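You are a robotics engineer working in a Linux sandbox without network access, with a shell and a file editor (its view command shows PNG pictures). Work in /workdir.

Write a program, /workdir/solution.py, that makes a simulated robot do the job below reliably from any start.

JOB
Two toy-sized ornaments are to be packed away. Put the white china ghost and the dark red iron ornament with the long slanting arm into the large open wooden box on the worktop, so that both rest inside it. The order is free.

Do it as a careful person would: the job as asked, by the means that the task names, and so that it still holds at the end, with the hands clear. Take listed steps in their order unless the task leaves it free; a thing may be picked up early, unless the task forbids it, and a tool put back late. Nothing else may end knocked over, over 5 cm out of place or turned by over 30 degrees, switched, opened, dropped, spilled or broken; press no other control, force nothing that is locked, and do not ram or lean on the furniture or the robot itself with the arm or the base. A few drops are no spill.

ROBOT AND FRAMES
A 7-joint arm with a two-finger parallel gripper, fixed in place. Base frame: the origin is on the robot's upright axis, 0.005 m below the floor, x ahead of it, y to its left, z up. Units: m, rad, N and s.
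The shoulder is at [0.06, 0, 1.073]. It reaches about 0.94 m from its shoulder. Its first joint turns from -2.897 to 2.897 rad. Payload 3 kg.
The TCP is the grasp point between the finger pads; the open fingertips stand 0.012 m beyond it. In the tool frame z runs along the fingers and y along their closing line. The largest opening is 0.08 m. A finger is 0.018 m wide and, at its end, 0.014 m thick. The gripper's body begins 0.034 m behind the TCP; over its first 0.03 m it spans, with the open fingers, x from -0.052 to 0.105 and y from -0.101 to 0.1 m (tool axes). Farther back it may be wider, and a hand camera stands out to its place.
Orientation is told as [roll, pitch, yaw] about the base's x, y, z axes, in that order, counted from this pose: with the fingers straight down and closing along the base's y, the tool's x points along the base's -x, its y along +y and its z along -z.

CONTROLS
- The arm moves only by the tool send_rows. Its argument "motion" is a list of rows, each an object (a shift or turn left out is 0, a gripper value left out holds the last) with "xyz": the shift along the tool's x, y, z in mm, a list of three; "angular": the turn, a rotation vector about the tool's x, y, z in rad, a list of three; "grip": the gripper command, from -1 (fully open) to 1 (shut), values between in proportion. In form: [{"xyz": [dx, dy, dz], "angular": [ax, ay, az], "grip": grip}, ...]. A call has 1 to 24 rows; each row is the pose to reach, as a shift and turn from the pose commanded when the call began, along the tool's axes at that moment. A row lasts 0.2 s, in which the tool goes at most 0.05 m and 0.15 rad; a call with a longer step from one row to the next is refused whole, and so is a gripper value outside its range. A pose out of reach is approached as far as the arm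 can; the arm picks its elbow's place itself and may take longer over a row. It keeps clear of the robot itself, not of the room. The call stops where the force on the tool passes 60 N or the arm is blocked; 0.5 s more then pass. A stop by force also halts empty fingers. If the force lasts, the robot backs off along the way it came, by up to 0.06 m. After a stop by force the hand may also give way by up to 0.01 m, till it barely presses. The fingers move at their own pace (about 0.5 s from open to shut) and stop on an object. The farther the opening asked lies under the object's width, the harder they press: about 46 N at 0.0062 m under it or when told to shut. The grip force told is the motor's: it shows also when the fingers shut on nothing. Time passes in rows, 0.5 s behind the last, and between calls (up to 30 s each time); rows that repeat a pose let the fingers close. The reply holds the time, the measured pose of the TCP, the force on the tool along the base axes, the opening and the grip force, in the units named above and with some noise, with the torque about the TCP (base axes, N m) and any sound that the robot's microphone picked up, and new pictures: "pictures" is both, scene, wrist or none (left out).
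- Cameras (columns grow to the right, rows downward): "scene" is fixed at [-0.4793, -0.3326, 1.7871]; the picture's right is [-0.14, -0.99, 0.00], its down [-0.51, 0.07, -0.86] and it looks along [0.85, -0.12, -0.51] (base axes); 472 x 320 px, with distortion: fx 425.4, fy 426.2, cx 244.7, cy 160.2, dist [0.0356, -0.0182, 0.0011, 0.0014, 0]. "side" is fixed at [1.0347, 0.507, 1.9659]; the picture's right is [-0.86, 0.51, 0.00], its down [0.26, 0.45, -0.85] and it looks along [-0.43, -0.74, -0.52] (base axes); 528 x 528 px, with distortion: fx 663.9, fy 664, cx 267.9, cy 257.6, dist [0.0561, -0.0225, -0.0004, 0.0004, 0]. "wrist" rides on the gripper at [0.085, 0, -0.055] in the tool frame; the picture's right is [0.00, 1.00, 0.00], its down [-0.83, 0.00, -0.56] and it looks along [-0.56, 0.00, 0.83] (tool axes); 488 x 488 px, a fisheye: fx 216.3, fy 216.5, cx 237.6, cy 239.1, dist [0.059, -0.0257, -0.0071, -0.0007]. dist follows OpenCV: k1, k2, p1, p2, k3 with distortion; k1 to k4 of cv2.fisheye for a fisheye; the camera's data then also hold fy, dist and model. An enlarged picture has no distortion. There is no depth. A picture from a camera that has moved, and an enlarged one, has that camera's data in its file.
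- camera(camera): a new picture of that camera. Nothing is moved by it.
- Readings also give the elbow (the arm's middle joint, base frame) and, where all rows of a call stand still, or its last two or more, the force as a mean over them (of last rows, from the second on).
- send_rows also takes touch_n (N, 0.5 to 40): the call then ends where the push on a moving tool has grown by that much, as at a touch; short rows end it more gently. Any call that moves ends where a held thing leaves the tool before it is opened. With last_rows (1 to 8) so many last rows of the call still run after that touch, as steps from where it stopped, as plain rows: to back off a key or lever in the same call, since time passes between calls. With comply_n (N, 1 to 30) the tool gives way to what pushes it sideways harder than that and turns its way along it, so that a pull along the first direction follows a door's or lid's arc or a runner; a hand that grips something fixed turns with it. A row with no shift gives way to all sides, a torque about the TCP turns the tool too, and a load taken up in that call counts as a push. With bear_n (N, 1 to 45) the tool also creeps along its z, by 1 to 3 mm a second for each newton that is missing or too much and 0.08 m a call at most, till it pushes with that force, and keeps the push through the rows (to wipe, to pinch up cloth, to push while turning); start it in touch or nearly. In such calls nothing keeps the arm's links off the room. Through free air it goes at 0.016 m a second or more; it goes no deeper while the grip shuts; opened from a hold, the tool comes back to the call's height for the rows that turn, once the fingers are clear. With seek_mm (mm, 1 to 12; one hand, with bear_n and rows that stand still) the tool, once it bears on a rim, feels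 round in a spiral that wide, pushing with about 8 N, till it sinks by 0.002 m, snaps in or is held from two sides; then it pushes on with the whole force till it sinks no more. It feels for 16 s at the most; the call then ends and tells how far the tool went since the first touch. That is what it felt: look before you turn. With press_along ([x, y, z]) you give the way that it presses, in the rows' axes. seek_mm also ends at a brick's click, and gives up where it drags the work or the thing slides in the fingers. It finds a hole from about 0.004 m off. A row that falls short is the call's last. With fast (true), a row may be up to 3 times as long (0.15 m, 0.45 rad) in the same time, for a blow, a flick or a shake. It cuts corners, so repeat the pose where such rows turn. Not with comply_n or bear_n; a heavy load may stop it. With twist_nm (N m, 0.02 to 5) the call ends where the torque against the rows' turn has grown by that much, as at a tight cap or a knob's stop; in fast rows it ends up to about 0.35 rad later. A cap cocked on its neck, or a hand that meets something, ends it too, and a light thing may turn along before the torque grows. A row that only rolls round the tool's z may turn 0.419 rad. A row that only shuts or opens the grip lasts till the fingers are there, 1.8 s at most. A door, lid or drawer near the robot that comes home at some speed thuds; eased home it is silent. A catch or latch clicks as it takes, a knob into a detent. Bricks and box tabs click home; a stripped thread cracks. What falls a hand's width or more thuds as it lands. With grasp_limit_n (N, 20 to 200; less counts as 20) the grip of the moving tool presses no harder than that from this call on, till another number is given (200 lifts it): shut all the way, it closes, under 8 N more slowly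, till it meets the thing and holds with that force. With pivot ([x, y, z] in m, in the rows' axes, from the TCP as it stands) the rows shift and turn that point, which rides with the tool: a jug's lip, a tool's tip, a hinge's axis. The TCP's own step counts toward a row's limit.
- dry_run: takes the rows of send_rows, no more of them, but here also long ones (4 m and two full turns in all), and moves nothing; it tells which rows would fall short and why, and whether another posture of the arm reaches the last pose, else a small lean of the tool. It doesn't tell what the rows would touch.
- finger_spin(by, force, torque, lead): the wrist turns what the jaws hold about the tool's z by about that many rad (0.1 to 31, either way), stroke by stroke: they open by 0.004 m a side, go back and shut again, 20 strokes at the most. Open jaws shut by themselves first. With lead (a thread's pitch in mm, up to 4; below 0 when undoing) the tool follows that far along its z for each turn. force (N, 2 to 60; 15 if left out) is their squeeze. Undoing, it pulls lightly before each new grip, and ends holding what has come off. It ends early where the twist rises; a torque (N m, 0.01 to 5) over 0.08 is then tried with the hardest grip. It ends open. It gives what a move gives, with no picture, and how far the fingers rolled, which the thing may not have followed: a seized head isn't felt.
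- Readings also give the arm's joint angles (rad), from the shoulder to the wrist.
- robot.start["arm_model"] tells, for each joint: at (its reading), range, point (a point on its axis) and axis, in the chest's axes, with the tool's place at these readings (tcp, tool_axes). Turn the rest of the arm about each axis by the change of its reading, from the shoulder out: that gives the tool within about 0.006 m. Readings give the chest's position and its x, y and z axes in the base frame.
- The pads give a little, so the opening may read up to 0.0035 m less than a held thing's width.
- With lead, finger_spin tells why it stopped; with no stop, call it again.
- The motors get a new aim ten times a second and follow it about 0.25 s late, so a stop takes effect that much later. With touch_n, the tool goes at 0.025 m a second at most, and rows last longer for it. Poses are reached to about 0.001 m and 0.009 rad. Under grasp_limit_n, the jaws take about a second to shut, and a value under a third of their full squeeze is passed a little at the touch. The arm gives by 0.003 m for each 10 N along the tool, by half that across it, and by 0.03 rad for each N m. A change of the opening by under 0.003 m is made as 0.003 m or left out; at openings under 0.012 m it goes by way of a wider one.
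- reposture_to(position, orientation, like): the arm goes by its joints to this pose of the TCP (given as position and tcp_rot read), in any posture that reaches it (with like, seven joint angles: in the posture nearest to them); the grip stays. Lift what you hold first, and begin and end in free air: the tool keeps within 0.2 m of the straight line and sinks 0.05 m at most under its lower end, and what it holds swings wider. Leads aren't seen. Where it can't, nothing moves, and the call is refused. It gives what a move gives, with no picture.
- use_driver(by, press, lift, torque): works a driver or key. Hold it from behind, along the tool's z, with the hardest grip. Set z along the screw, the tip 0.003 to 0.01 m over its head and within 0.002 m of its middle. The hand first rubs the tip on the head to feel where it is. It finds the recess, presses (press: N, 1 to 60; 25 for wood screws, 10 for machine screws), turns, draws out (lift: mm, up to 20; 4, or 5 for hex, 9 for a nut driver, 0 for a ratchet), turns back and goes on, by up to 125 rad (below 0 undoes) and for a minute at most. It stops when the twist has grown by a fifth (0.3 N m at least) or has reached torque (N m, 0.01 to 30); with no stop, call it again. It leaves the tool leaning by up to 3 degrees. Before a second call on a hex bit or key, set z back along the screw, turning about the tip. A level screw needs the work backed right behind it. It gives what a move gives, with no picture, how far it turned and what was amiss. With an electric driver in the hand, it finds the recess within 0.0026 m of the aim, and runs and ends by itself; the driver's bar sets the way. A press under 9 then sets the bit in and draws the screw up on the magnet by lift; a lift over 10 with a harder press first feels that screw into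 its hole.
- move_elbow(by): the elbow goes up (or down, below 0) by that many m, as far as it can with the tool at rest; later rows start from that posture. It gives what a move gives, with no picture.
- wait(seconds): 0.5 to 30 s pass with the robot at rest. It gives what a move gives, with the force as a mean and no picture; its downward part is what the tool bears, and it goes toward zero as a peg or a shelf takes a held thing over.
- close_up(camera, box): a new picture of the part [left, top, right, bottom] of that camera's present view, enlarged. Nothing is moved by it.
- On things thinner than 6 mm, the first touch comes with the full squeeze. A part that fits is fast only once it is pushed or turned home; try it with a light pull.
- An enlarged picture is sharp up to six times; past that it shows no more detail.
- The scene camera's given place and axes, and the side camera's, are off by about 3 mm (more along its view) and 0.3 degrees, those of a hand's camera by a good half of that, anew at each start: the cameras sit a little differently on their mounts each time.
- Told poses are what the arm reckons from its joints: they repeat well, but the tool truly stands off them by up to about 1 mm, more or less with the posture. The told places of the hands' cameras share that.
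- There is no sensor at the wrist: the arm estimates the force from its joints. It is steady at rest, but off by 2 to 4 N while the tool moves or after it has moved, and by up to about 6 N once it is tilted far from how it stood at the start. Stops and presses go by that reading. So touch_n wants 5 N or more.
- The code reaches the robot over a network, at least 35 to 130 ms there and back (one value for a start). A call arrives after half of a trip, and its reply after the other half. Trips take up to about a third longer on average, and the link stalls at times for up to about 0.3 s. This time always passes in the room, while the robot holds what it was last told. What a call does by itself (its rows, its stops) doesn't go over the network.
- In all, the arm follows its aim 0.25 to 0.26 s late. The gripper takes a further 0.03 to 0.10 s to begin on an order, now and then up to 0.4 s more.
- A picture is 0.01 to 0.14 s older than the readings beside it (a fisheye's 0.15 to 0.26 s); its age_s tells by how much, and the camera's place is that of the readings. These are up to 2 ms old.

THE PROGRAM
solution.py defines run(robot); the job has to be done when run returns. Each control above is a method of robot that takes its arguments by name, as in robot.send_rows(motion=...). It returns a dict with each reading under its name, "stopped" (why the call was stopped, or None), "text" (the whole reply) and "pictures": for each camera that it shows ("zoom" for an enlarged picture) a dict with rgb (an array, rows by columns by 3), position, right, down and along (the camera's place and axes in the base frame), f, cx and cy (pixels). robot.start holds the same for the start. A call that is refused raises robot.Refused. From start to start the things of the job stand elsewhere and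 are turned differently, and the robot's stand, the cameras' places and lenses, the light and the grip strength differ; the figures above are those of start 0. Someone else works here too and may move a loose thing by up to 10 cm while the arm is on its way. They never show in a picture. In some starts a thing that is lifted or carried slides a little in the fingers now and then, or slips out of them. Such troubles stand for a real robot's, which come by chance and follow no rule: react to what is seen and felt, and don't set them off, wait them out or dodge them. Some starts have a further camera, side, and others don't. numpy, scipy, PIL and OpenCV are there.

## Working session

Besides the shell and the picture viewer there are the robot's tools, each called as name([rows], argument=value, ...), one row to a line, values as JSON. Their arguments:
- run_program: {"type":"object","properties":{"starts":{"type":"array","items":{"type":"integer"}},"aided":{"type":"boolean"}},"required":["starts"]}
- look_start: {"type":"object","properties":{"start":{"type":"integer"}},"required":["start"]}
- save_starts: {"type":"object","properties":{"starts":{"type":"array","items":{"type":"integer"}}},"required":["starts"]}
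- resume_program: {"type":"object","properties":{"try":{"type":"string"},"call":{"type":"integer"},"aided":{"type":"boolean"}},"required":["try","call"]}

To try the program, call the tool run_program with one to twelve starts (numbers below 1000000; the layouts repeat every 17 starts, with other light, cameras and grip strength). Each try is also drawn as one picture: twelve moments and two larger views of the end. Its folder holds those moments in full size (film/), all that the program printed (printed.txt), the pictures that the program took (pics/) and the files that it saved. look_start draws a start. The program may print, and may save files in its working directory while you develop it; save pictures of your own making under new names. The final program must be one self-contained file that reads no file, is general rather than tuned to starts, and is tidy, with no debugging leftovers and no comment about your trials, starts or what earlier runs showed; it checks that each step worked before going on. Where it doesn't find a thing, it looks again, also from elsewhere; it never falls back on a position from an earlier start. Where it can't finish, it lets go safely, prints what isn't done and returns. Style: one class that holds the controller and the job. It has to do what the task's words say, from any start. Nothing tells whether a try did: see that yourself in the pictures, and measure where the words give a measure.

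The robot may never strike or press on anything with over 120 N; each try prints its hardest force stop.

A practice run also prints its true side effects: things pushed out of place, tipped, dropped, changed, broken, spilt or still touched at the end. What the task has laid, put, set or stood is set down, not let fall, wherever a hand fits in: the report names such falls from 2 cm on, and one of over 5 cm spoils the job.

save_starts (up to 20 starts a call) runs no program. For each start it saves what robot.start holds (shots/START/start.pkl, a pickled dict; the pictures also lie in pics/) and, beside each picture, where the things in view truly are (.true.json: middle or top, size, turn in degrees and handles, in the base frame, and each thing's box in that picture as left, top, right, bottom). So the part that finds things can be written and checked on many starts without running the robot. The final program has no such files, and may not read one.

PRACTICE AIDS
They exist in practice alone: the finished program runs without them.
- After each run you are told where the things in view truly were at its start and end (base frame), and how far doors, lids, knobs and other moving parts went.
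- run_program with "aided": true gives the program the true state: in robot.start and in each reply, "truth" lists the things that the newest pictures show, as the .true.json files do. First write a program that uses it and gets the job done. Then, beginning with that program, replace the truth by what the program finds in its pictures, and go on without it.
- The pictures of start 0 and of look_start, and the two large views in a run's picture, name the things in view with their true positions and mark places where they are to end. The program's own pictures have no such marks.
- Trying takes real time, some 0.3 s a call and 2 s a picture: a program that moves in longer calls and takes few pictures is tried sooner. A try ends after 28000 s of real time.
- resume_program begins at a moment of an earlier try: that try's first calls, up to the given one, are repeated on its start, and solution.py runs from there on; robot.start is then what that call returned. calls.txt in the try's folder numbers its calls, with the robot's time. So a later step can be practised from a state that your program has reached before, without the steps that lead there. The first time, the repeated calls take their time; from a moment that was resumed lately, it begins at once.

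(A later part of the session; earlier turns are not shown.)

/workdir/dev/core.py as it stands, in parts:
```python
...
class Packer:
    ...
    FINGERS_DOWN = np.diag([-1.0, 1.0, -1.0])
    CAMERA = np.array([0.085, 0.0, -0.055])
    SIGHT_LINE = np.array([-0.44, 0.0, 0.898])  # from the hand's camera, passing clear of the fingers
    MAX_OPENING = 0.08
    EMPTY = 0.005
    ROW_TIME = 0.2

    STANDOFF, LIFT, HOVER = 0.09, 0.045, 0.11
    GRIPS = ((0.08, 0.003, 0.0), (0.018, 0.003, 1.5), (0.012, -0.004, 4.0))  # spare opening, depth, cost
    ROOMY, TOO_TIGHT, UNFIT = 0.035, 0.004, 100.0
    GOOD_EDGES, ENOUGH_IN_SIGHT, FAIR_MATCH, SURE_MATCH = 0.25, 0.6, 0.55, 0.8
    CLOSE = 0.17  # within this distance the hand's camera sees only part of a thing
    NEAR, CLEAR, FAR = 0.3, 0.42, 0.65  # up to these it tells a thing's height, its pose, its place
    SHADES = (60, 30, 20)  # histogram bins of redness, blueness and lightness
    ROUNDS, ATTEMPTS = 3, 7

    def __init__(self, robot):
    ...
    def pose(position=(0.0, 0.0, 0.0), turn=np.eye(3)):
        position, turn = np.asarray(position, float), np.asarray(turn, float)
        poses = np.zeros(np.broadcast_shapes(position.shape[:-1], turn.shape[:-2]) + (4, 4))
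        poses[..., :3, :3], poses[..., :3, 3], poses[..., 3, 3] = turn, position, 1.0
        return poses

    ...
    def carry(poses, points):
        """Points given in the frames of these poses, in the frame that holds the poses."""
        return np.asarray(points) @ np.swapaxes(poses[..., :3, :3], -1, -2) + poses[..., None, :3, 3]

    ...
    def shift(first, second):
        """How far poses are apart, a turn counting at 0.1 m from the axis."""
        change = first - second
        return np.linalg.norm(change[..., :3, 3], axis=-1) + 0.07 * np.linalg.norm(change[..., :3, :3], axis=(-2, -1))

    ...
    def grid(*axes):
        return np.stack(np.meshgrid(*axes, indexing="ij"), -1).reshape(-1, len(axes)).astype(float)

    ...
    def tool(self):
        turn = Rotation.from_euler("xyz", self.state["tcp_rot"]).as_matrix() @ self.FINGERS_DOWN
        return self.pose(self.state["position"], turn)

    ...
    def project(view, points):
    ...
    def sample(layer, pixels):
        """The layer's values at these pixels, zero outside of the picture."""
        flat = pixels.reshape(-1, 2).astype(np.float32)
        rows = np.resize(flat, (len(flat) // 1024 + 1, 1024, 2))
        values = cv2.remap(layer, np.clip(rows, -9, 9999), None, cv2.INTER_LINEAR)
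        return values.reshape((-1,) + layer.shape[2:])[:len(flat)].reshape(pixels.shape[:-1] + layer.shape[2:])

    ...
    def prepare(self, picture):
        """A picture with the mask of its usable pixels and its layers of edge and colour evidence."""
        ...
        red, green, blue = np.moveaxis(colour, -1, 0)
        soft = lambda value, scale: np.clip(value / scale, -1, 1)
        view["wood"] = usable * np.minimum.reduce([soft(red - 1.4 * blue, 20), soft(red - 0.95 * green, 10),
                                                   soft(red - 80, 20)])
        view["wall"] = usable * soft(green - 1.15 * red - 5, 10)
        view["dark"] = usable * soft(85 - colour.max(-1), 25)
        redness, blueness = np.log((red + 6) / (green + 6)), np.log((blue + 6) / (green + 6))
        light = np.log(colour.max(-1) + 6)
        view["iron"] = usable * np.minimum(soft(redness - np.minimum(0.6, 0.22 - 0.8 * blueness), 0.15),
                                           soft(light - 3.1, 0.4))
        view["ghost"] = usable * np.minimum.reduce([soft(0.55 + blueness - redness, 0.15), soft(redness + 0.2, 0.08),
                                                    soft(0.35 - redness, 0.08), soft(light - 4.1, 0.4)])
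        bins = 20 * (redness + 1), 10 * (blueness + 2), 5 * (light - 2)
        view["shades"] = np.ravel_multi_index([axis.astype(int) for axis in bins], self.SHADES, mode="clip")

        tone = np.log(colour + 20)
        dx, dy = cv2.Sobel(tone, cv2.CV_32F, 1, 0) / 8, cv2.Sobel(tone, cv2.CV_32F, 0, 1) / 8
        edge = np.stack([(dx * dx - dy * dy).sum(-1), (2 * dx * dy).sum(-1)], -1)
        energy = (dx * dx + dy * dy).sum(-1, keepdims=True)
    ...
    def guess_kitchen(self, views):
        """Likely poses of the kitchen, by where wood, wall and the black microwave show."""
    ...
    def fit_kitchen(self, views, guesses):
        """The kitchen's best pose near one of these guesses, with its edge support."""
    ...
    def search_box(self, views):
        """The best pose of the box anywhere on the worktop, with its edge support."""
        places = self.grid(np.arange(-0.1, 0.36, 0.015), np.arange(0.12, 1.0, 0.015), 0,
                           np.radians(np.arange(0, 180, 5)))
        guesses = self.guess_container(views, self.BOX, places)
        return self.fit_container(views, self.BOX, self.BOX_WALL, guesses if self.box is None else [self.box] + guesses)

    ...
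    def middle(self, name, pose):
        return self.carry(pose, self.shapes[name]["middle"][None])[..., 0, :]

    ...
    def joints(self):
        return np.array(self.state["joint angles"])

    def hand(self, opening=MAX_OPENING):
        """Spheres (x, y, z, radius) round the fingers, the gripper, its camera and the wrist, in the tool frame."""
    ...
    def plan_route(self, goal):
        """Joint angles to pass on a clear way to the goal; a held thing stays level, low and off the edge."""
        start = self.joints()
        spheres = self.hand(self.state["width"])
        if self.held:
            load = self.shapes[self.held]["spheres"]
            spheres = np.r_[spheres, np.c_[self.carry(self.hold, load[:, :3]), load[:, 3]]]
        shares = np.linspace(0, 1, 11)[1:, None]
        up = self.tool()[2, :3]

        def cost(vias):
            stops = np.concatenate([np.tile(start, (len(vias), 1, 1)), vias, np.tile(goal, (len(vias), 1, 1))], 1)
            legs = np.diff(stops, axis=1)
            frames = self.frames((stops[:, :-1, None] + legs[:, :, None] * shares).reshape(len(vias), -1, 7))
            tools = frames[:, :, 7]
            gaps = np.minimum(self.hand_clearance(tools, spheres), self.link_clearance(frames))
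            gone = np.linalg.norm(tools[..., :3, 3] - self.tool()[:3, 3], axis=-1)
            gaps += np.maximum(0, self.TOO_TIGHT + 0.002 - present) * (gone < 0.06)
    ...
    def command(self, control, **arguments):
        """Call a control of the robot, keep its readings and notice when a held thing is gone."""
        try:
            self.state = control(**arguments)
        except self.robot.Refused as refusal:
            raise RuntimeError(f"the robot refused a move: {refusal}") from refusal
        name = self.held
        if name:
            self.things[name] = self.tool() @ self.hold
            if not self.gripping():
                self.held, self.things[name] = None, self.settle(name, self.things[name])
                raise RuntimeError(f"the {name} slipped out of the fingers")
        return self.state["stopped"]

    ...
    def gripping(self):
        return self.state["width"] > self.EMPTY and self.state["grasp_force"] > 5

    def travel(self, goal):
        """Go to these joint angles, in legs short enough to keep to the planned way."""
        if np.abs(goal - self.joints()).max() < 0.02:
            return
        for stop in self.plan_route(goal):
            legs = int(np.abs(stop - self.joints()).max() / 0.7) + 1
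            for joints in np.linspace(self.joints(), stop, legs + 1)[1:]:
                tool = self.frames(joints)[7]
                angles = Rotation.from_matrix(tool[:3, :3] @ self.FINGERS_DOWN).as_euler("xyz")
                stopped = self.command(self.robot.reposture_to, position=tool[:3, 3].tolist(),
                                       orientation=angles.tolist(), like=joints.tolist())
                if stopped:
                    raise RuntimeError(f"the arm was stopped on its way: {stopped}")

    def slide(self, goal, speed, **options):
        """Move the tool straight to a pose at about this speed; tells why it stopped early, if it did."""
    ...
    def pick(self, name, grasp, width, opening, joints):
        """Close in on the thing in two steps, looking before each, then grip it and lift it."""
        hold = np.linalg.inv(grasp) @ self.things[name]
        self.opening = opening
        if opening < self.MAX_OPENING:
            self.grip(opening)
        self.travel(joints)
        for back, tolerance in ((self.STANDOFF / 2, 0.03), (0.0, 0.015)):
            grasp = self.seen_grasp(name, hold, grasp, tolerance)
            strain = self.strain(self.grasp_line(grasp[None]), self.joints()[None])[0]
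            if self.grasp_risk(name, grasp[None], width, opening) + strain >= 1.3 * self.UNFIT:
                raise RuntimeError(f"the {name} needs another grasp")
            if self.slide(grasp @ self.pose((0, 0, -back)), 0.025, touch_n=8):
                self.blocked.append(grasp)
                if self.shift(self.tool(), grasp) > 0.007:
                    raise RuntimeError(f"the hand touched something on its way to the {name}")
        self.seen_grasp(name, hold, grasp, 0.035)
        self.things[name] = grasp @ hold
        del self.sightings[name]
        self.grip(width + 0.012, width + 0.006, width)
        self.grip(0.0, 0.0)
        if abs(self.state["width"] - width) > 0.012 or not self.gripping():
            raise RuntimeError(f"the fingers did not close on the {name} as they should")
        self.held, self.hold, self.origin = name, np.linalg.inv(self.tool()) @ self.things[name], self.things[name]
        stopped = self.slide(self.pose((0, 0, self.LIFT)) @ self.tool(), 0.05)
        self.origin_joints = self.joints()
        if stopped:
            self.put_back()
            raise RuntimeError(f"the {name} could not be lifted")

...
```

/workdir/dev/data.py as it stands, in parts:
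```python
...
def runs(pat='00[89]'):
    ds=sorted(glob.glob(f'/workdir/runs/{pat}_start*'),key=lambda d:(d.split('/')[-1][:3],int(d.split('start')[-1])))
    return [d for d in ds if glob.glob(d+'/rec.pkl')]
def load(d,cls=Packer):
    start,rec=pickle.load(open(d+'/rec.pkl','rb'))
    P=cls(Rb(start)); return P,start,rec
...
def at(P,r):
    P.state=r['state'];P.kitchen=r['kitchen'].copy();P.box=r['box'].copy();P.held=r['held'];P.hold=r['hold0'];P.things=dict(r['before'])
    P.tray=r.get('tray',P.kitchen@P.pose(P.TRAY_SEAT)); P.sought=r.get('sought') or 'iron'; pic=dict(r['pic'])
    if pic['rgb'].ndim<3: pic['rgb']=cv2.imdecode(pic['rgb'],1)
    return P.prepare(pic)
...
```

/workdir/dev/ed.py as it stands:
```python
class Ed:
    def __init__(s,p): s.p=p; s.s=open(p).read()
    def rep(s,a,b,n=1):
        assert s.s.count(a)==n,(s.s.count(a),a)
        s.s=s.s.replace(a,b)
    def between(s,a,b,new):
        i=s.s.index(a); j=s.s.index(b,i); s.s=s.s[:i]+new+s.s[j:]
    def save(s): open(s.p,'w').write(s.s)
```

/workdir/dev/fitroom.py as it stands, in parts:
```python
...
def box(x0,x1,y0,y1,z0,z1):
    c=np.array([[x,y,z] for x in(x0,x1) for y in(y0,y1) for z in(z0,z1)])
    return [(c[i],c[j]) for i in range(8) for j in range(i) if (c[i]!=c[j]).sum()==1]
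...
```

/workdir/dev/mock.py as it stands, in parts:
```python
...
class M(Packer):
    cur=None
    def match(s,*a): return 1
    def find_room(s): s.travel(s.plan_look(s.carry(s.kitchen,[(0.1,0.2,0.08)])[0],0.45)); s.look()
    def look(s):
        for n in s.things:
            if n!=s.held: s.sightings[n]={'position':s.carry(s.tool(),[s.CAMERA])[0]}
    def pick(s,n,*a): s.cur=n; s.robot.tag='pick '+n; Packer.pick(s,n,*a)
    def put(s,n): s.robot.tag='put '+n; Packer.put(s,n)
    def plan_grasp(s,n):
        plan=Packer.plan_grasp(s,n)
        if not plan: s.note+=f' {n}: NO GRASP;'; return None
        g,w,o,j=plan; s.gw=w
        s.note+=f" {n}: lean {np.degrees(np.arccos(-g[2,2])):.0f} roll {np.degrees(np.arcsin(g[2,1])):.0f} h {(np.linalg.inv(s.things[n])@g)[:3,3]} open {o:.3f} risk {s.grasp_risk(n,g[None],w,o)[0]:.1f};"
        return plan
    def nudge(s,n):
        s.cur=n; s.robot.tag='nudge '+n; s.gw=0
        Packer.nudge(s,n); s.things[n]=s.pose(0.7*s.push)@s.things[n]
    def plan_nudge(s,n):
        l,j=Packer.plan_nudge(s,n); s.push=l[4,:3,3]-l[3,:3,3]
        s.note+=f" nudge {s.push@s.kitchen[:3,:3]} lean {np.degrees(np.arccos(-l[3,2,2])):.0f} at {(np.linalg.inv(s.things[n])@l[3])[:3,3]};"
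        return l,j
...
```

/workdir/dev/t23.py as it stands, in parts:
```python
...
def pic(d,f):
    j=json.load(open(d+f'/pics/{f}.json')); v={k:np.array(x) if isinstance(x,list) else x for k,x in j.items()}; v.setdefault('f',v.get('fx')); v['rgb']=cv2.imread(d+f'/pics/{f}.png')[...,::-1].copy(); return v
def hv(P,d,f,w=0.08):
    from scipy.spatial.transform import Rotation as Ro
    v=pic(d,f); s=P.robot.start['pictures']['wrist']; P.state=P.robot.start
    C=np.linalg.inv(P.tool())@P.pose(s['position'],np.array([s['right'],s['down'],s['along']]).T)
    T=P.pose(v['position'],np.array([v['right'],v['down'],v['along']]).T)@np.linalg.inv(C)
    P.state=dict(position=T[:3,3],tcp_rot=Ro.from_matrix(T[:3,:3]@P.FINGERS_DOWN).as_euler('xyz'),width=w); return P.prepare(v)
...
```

```bash
cd /workdir/dev; export OMP_NUM_THREADS=1 OPENBLAS_NUM_THREADS=1; python3 - <<'E'
from ed import Ed
e=Ed('core.py')
e.rep("GRIPS = ((0.08, 0.003, 0.0), (0.018, 0.003, 1.5),","GRIPS = ((0.08, 0.001, 0.0), (0.018, 0.001, 1.5),")
e.rep('''        view["iron"] = usable * np.minimum(soft(redness - np.minimum(0.6, 0.22 - 0.8 * blueness), 0.15),
                                           soft(light - 3.1, 0.4))
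''','''        view["red"] = np.minimum(soft(redness - np.minimum(0.6, 0.22 - 0.8 * blueness), 0.15), soft(light - 3.1, 0.4))
        view["iron"] = usable * view["red"]
''')
e.rep('''            if not self.gripping():
                self.held,''','''            if not (self.gripping() or self.cradling()):
                self.held,''')
e.rep('''    def travel(self, goal):''','''    def cradling(self):
        """Whether the iron's arm has slid behind the shut fingertips and hangs there, hiding them from the camera."""
        view = self.prepare(self.robot.camera(camera="wrist")["pictures"]["wrist"])
        tips = self.carry(self.tool(), self.grid(0.009, np.linspace(-0.01, 0.01, 6), np.linspace(-0.006, 0.008, 5)))
        return self.held == "iron" and np.mean(self.sample(view["red"], self.project(view, tips)) > 0) > 0.6

    def travel(self, goal):''')
e.rep('''            spheres = np.r_[spheres, np.c_[self.carry(self.hold, load[:, :3]), load[:, 3]]]
        shares = np.linspace(0, 1, 11)[1:, None]
        up = self.tool()[2, :3]
''','''            centres = self.carry(self.hold, load[:, :3])
            sag = 0.005 + np.linalg.norm(np.cross(up, self.middle(self.held, self.hold)))
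            spheres = np.r_[spheres, np.c_[centres, load[:, 3]], np.c_[centres - sag * up, load[:, 3]]]
        shares = np.linspace(0, 1, 11)[1:, None]
''')
e.rep('''        start = self.joints()
        spheres = self.hand(self.state["width"])
''','''        start, up, spheres = self.joints(), self.tool()[2, :3], self.hand(self.state["width"])
''')
e.rep('''        stopped = self.slide(self.pose((0, 0, self.LIFT)) @ self.tool(), 0.05)
        self.origin_joints = self.joints()
        if stopped:
''','''        lifted = self.pose((0, 0, self.LIFT)) @ self.tool()
        self.slide(lifted, 0.05)
        self.origin_joints = self.joints()
        if self.tool()[2, 3] < lifted[2, 3] - 0.015:
''')
e.save()
e=Ed('mock.py'); e.rep("    cur=None\n","    cur=None\n    def cradling(s): return False\n"); e.save()
E
cat > t24.py <<'E'
from t23 import *
import os
P,_,_=load('/workdir/runs/011_start31')
def share(v):
    tips=P.carry(P.tool(),P.grid(0.009,np.linspace(-0.01,0.01,6),np.linspace(-0.006,0.008,5))); return round(float(np.mean(P.sample(v['red'],P.project(v,tips))>0)),2)
d='/workdir/runs/016_start116'
print([share(hv(P,d,os.path.basename(f)[:-4],0.002)) for f in sorted(glob.glob(d+'/pics/*_wrist.png'))[-5:-2]])
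for d in runs('01[12]'):
    Q,start,rec=load(d); o=[]
    for r in rec:
        if r['state']['width']<0.005: v=at(Q,r); P.state=Q.state; o.append(share(v))
    if o: print(d[-11:],'shut, empty',o)
for d in sorted(glob.glob('/workdir/runs/015_*')):
    cams=[c for c in ('scene','side') if os.path.exists(d+f'/pics/000_{c}.png')]
    views=[hv(P,d,'000_wrist')]+[P.prepare(pic(d,'000_'+c)) for c in cams]; P.box=None
    P.kitchen=P.fit_kitchen(views,P.guess_kitchen(views))[0]; P.tray=P.kitchen@P.pose(P.TRAY_SEAT); P.box,q=P.search_box(views); o=[len(cams),round(q,2)]
    for f in sorted(glob.glob(d+'/pics/*_scene.png'))[1:]:
        k=int(f[-13:-10]); vs=[hv(P,d,f'{k-1:03d}_wrist')]+[P.prepare(pic(d,f'{k+i:03d}_{c}')) for i,c in enumerate(cams)]
        b,q=P.search_box(vs); o.append(f'{q:.2f}/{1000*np.linalg.norm(b[:2,3]-P.box[:2,3]):.0f}')
    print(d[-6:],*o)
E
python3 t24.py
```

```text
[1.0, 1.0, 1.0]
011_start23 shut, empty [0.0]
011_start28 shut, empty [0.0, 0.13, 0.0, 0.0]
012_start33 shut, empty [0.0]
012_start34 shut, empty [0.0, 0.0, 0.0, 0.0, 0.17, 0.0, 0.0]
012_start36 shut, empty [0.0]
art114 2 0.39 0.40/4 0.33/1
art115 2 0.4 0.30/2 0.32/2
art116 2 0.44 0.29/5 0.38/45 0.43/46 0.27/48 0.40/45
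art117 2 0.4 0.39/3 0.41/1 0.32/0 0.32/1 0.34/13
art118 2 0.46 0.31/1 0.32/2
420017 2 0.43 0.37/2
rt5101 2 0.49 0.32/1
rt5102 2 0.44 0.31/1
rt5105 2 0.43
t73311 2 0.44
888888 2 0.47 0.36/3 0.47/5 0.36/3 0.37/4
999001 2 0.39
```

```bash
cd /workdir/dev; export OMP_NUM_THREADS=1 OPENBLAS_NUM_THREADS=1; echo shots $(ls -d ../shots/*/ | wc -l) with side $(ls ../shots/*/pics/*side.png | wc -l); cat > t25.py <<'E'
from t23 import *
import os
P,_,_=load('/workdir/runs/011_start31')
for d in sorted(glob.glob('/workdir/runs/015_*')):
    views=[hv(P,d,'000_wrist')]+[P.prepare(pic(d,'000_'+c)) for c in ('scene','side')]; P.box=None
    K=P.kitchen=P.fit_kitchen(views,P.guess_kitchen(views))[0]; B=P.search_box(views)[0]; views=views[:2]
    P.kitchen,q=P.fit_kitchen(views,P.guess_kitchen(views)); P.box,qb=P.search_box(views); o=[f'K {q:.2f}/{1000*P.shift(K,P.kitchen):.0f} B {qb:.2f}/{1000*np.linalg.norm(B[:2,3]-P.box[:2,3]):.0f} |']; P.box=B
    for f in sorted(glob.glob(d+'/pics/*_scene.png'))[1:]:
        k=int(f[-13:-10]); vs=[hv(P,d,f'{k-1:03d}_wrist'),P.prepare(pic(d,f'{k:03d}_scene'))]
        b,q=P.search_box(vs); o.append(f'{q:.2f}/{1000*np.linalg.norm(b[:2,3]-B[:2,3]):.0f}')
    print(d[-6:],*o)
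E
(python3 t25.py > o2.txt 2>&1 & python3 mock.py 0 1 2 3 4 5 6 7 8 9 10 11 12 13 14 15 16 > o1.txt 2>&1; wait); cat o2.txt; grep -v "^Both" o1.txt | cut -c1-56 | paste - -; grep -c ^Both o1.txt
```

```text
shots 34 with side 34
art114 K 0.39/12 B 0.43/6 | 0.43/3 0.35/6
art115 K 0.47/2 B 0.48/2 | 0.30/1 0.32/3
art116 K 0.50/3 B 0.48/2 | 0.37/5 0.41/45 0.50/46 0.27/49 0.50/46
art117 K 0.49/2 B 0.45/12 | 0.46/14 0.46/10 0.29/11 0.35/12 0.43/14
art118 K 0.43/13 B 0.49/2 | 0.36/7 0.31/4
420017 K 0.43/2 B 0.42/2 | 0.38/6
rt5101 K 0.50/3 B 0.47/5 | 0.18/5
rt5102 K 0.49/7 B 0.44/4 | 0.26/5
rt5105 K 0.40/19 B 0.45/4 |
t73311 K 0.45/1 B 0.45/1 |
888888 K 0.40/7 B 0.45/1 | 0.34/7 0.46/6 0.31/4 0.33/4
999001 K 0.49/3 B 0.40/1 |
0 8s calls 47 min (0.018, 'slide put iron') tilt 2  iron	1 8s calls 48 min (0.015, 'slide pick iron') tilt 3  iro
2 7s calls 47 min (0.007, 'slide pick iron') tilt 6  iro	3 7s calls 42 min (0.019, 'travel put iron') tilt 1  iro
4 7s calls 46 min (0.031, 'travel put ghost') tilt 2  ir	5 8s calls 48 min (0.016, 'travel put iron') tilt 2  iro
6 9s calls 47 min (0.026, 'slide pick ghost') tilt 4  ir	7 9s calls 51 min (0.023, 'slide pick ghost') tilt 4  ir
8 8s calls 43 min (0.032, 'slide pick ghost') tilt 2  ir	9 9s calls 47 min (0.034, 'travel put ghost') tilt 2  ir
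10 9s calls 53 min (0.02, 'travel put ghost') tilt 6  ir	11 8s calls 51 min (0.023, 'travel put ghost') tilt 2  i
12 8s calls 46 min (0.003, 'travel ') tilt 3  iron: lean	13 8s calls 48 min (0.022, 'travel put ghost') tilt 10  
14 7s calls 48 min (0.026, 'travel put ghost') tilt 2  i	15 7s calls 47 min (0.026, 'slide put iron') tilt 3  iro
16 7s calls 50 min (0.023, 'slide put iron') tilt 2  iro	
17
```

```bash
cd /workdir/dev && awk 'length>120' core.py && wc -l core.py && cp core.py core_v6.py && cat build.sh && cat debug_tail.py && cat chk.py
```

```text
1401 core.py
cd /workdir/dev; if [ "$1" = clean ]; then cp core.py ../solution.py; else cat core.py debug_tail.py > ../solution.py; fi; python3 -m py_compile ../solution.py; rm -rf ../__pycache__


DROP = {'iron': 0, 'ghost': 0}


class Debug(Packer):
    def __init__(self, robot):
        self.log = open("log.txt", "w"); self.rec = []; self.truth = None; self.n = 0; self.view = None; self.carried = 0
        Packer.__init__(self, robot)
        self.drops = dict(DROP); self.forced = None; self.rng = np.random.default_rng(int(robot.start["pictures"]["scene"]["rgb"].sum()))
    def say(self, *a):
        print(*a, file=self.log, flush=True)
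    def command(self, control, **a):
        self.n += 1
        try:
            return Packer.command(self, control, **a)
        except RuntimeError as e:
            self.say("   !!", e); raise
        finally:
            s = self.state
            extra = [l for l in s["text"].split("\n") if not l.startswith(("time", "position", "tcp_rot", "force", "wrist_t", "width", "grasp_f", "joint", "elbow", "chest"))]
            dq = np.abs(np.array(a["like"]) - s["joint angles"]).max().round(3) if "like" in a else ""
            self.say(f"{s['time']:.1f}", getattr(control, "__name__", "?")[:9], len(a.get("motion", "")) or "", a.get("touch_n", ""), np.round(s["position"], 3).tolist(), "F", s["force"], "w", s["width"], s["grasp_force"], dq, s["stopped"] or "", *extra)
    def hand_view(self):
        self.command(self.robot.wait, seconds=0.5)
        r = self.robot.camera(camera="wrist"); self.truth = r.get("truth")
        self.view = self.prepare(r["pictures"]["wrist"])
        self.rec.append(dict(pic=dict(r["pictures"]["wrist"], rgb=cv2.imencode(".webp", r["pictures"]["wrist"]["rgb"], [cv2.IMWRITE_WEBP_QUALITY, 101])[1]), tray=self.tray, state={k: v for k, v in self.state.items() if k not in ("pictures", "truth")}, truth=self.truth,
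                             before=dict(self.things), box0=self.box, held=self.held, hold0=self.hold, sought=self.sought,
                             things=dict(self.things), box=self.box, kitchen=self.kitchen))
        return self.view
    def update_things(self, view):
        Packer.update_things(self, view)
        self.rec[-1].update(things=dict(self.things), box=self.box.copy(), kitchen=self.kitchen, hold=self.hold)
        out = []
        for key, name in (("antique", "iron"), ("china", "ghost"), ("fruit", None)):
            p = self.things[name] if name else self.box
            t = [t for t in self.truth or [] if t["name"].startswith(key)]
            o = f"{name or 'box'}"
            if p is None: o += " None"
            else:
                if name: o += " " + ("held" if name == self.held else "new" if self.sightings.get(name) is view else "old" if name in self.sightings else "LOST") + " q%.2f d%.2f" % (self.match(view, name, p), self.distance(view, name, p)) + (" k" + str(self.carry(np.linalg.inv(self.kitchen), [self.middle(name, p)])[0].round(2).tolist()) if self.sightings.get(name) is view else "")
                if t:
                    c = self.carry(p, [{"iron": (0.0085, 0, 0.054), "ghost": (0, 0, 0.065), None: (0, 0, 0.045)}[name]])[0]
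                    o += f" e{np.round((c - t[0]['centre']) * 1000).astype(int).tolist()} tilt {np.degrees(np.arccos(min(1,p[2, 2]))):.0f}/{t[0].get('tilt')}"
            out.append(o)
        d = (np.linalg.inv(self.kitchen) @ self.tray)[:2, 3] - self.TRAY_SEAT[:2]
        if np.abs(d).max() > 0.006: out.append(f"tray {np.round(d * 1000).tolist()}")
        self.say(f"  LOOK {len(self.rec) - 1}:", " | ".join(out))
    def pick(self, name, g, w, o, j):
        self.say("PICK", name, f"lean {np.degrees(np.arccos(-g[2,2])):.0f} roll {np.degrees(np.arcsin(g[2,1])):.0f} h {(np.linalg.inv(self.things[name])@g)[:3,3].round(3)} open {o:.3f} risk {self.grasp_risk(name,g[None],w,o)[0]:.1f}")
        Packer.pick(self, name, g, w, o, j)
    def plan_nudge(self, n):
        l, j = Packer.plan_nudge(self, n)
        self.say("NUDGE", n, f"{((l[4,:3,3]-l[3,:3,3])@self.kitchen[:3,:3]).round(3)} lean {np.degrees(np.arccos(-l[3,2,2])):.0f} at {(np.linalg.inv(self.things[n])@l[3])[:3,3].round(3)} aim {l[3,:3,3].round(3)}")
        return l, j
    def put(self, name):
        self.say("PUT", name)
        if self.drops[name] > 0:
            self.drops[name] -= 1
            cost, planned, joints = self.plan_set_down(name, self.hold, self.opening, self.origin, self.joints())
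            route = np.array([self.joints()] + self.plan_route(joints))
            L = np.r_[0, np.cumsum(np.linalg.norm(np.diff(self.frames(route)[:, 7, :3, 3], axis=0), axis=1))]
            f = np.interp(self.rng.uniform(0, 0.9) * L[-1], L, np.arange(4)); i = int(f)
            self.forced = list(route[1:i + 1]) + [route[i] + (route[i + 1] - route[i]) * (f - i)]
            try: self.travel(self.forced[-1])
            finally: self.forced = None
            self.say("DROP at", self.carry(np.linalg.inv(self.kitchen), [self.middle(name, self.things[name])])[0].round(3))
            self.grip(self.opening)
        Packer.put(self, name)
    def plan_route(self, goal):
        return self.forced or Packer.plan_route(self, goal)
    def attempt(self, action, *a):
        def wrapped(*a):
            try: action(*a)
            except RuntimeError as e: self.say("SETBACK", e); raise
        return Packer.attempt(wrapped, *a)


def run(robot):
    import pickle
    p = Debug(robot)
    try:
        p.run()
    finally:
        pickle.dump((robot.start, p.rec), open("rec.pkl", "wb"))
import sys,numpy as np
for line in sys.stdin:
    if not line.strip(): continue
    n,*v=map(float,line.split()); g,c,yaw,i=np.array(v[0:3]),np.array(v[3:6]),np.radians(v[6]),np.array(v[7:10])
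    R=np.array([[np.cos(yaw),np.sin(yaw),0],[-np.sin(yaw),np.cos(yaw),0],[0,0,1]])
    a,b=R@(g-c)+(0,0,.035),R@(i-c)+(0,0,.035)
    print(int(n),'ghost',a.round(3),'iron',b.round(3),'inside' if all(abs(p[0])<.2 and abs(p[1])<.14 and p[2]<.07 for p in (a,b)) else 'NO')
```

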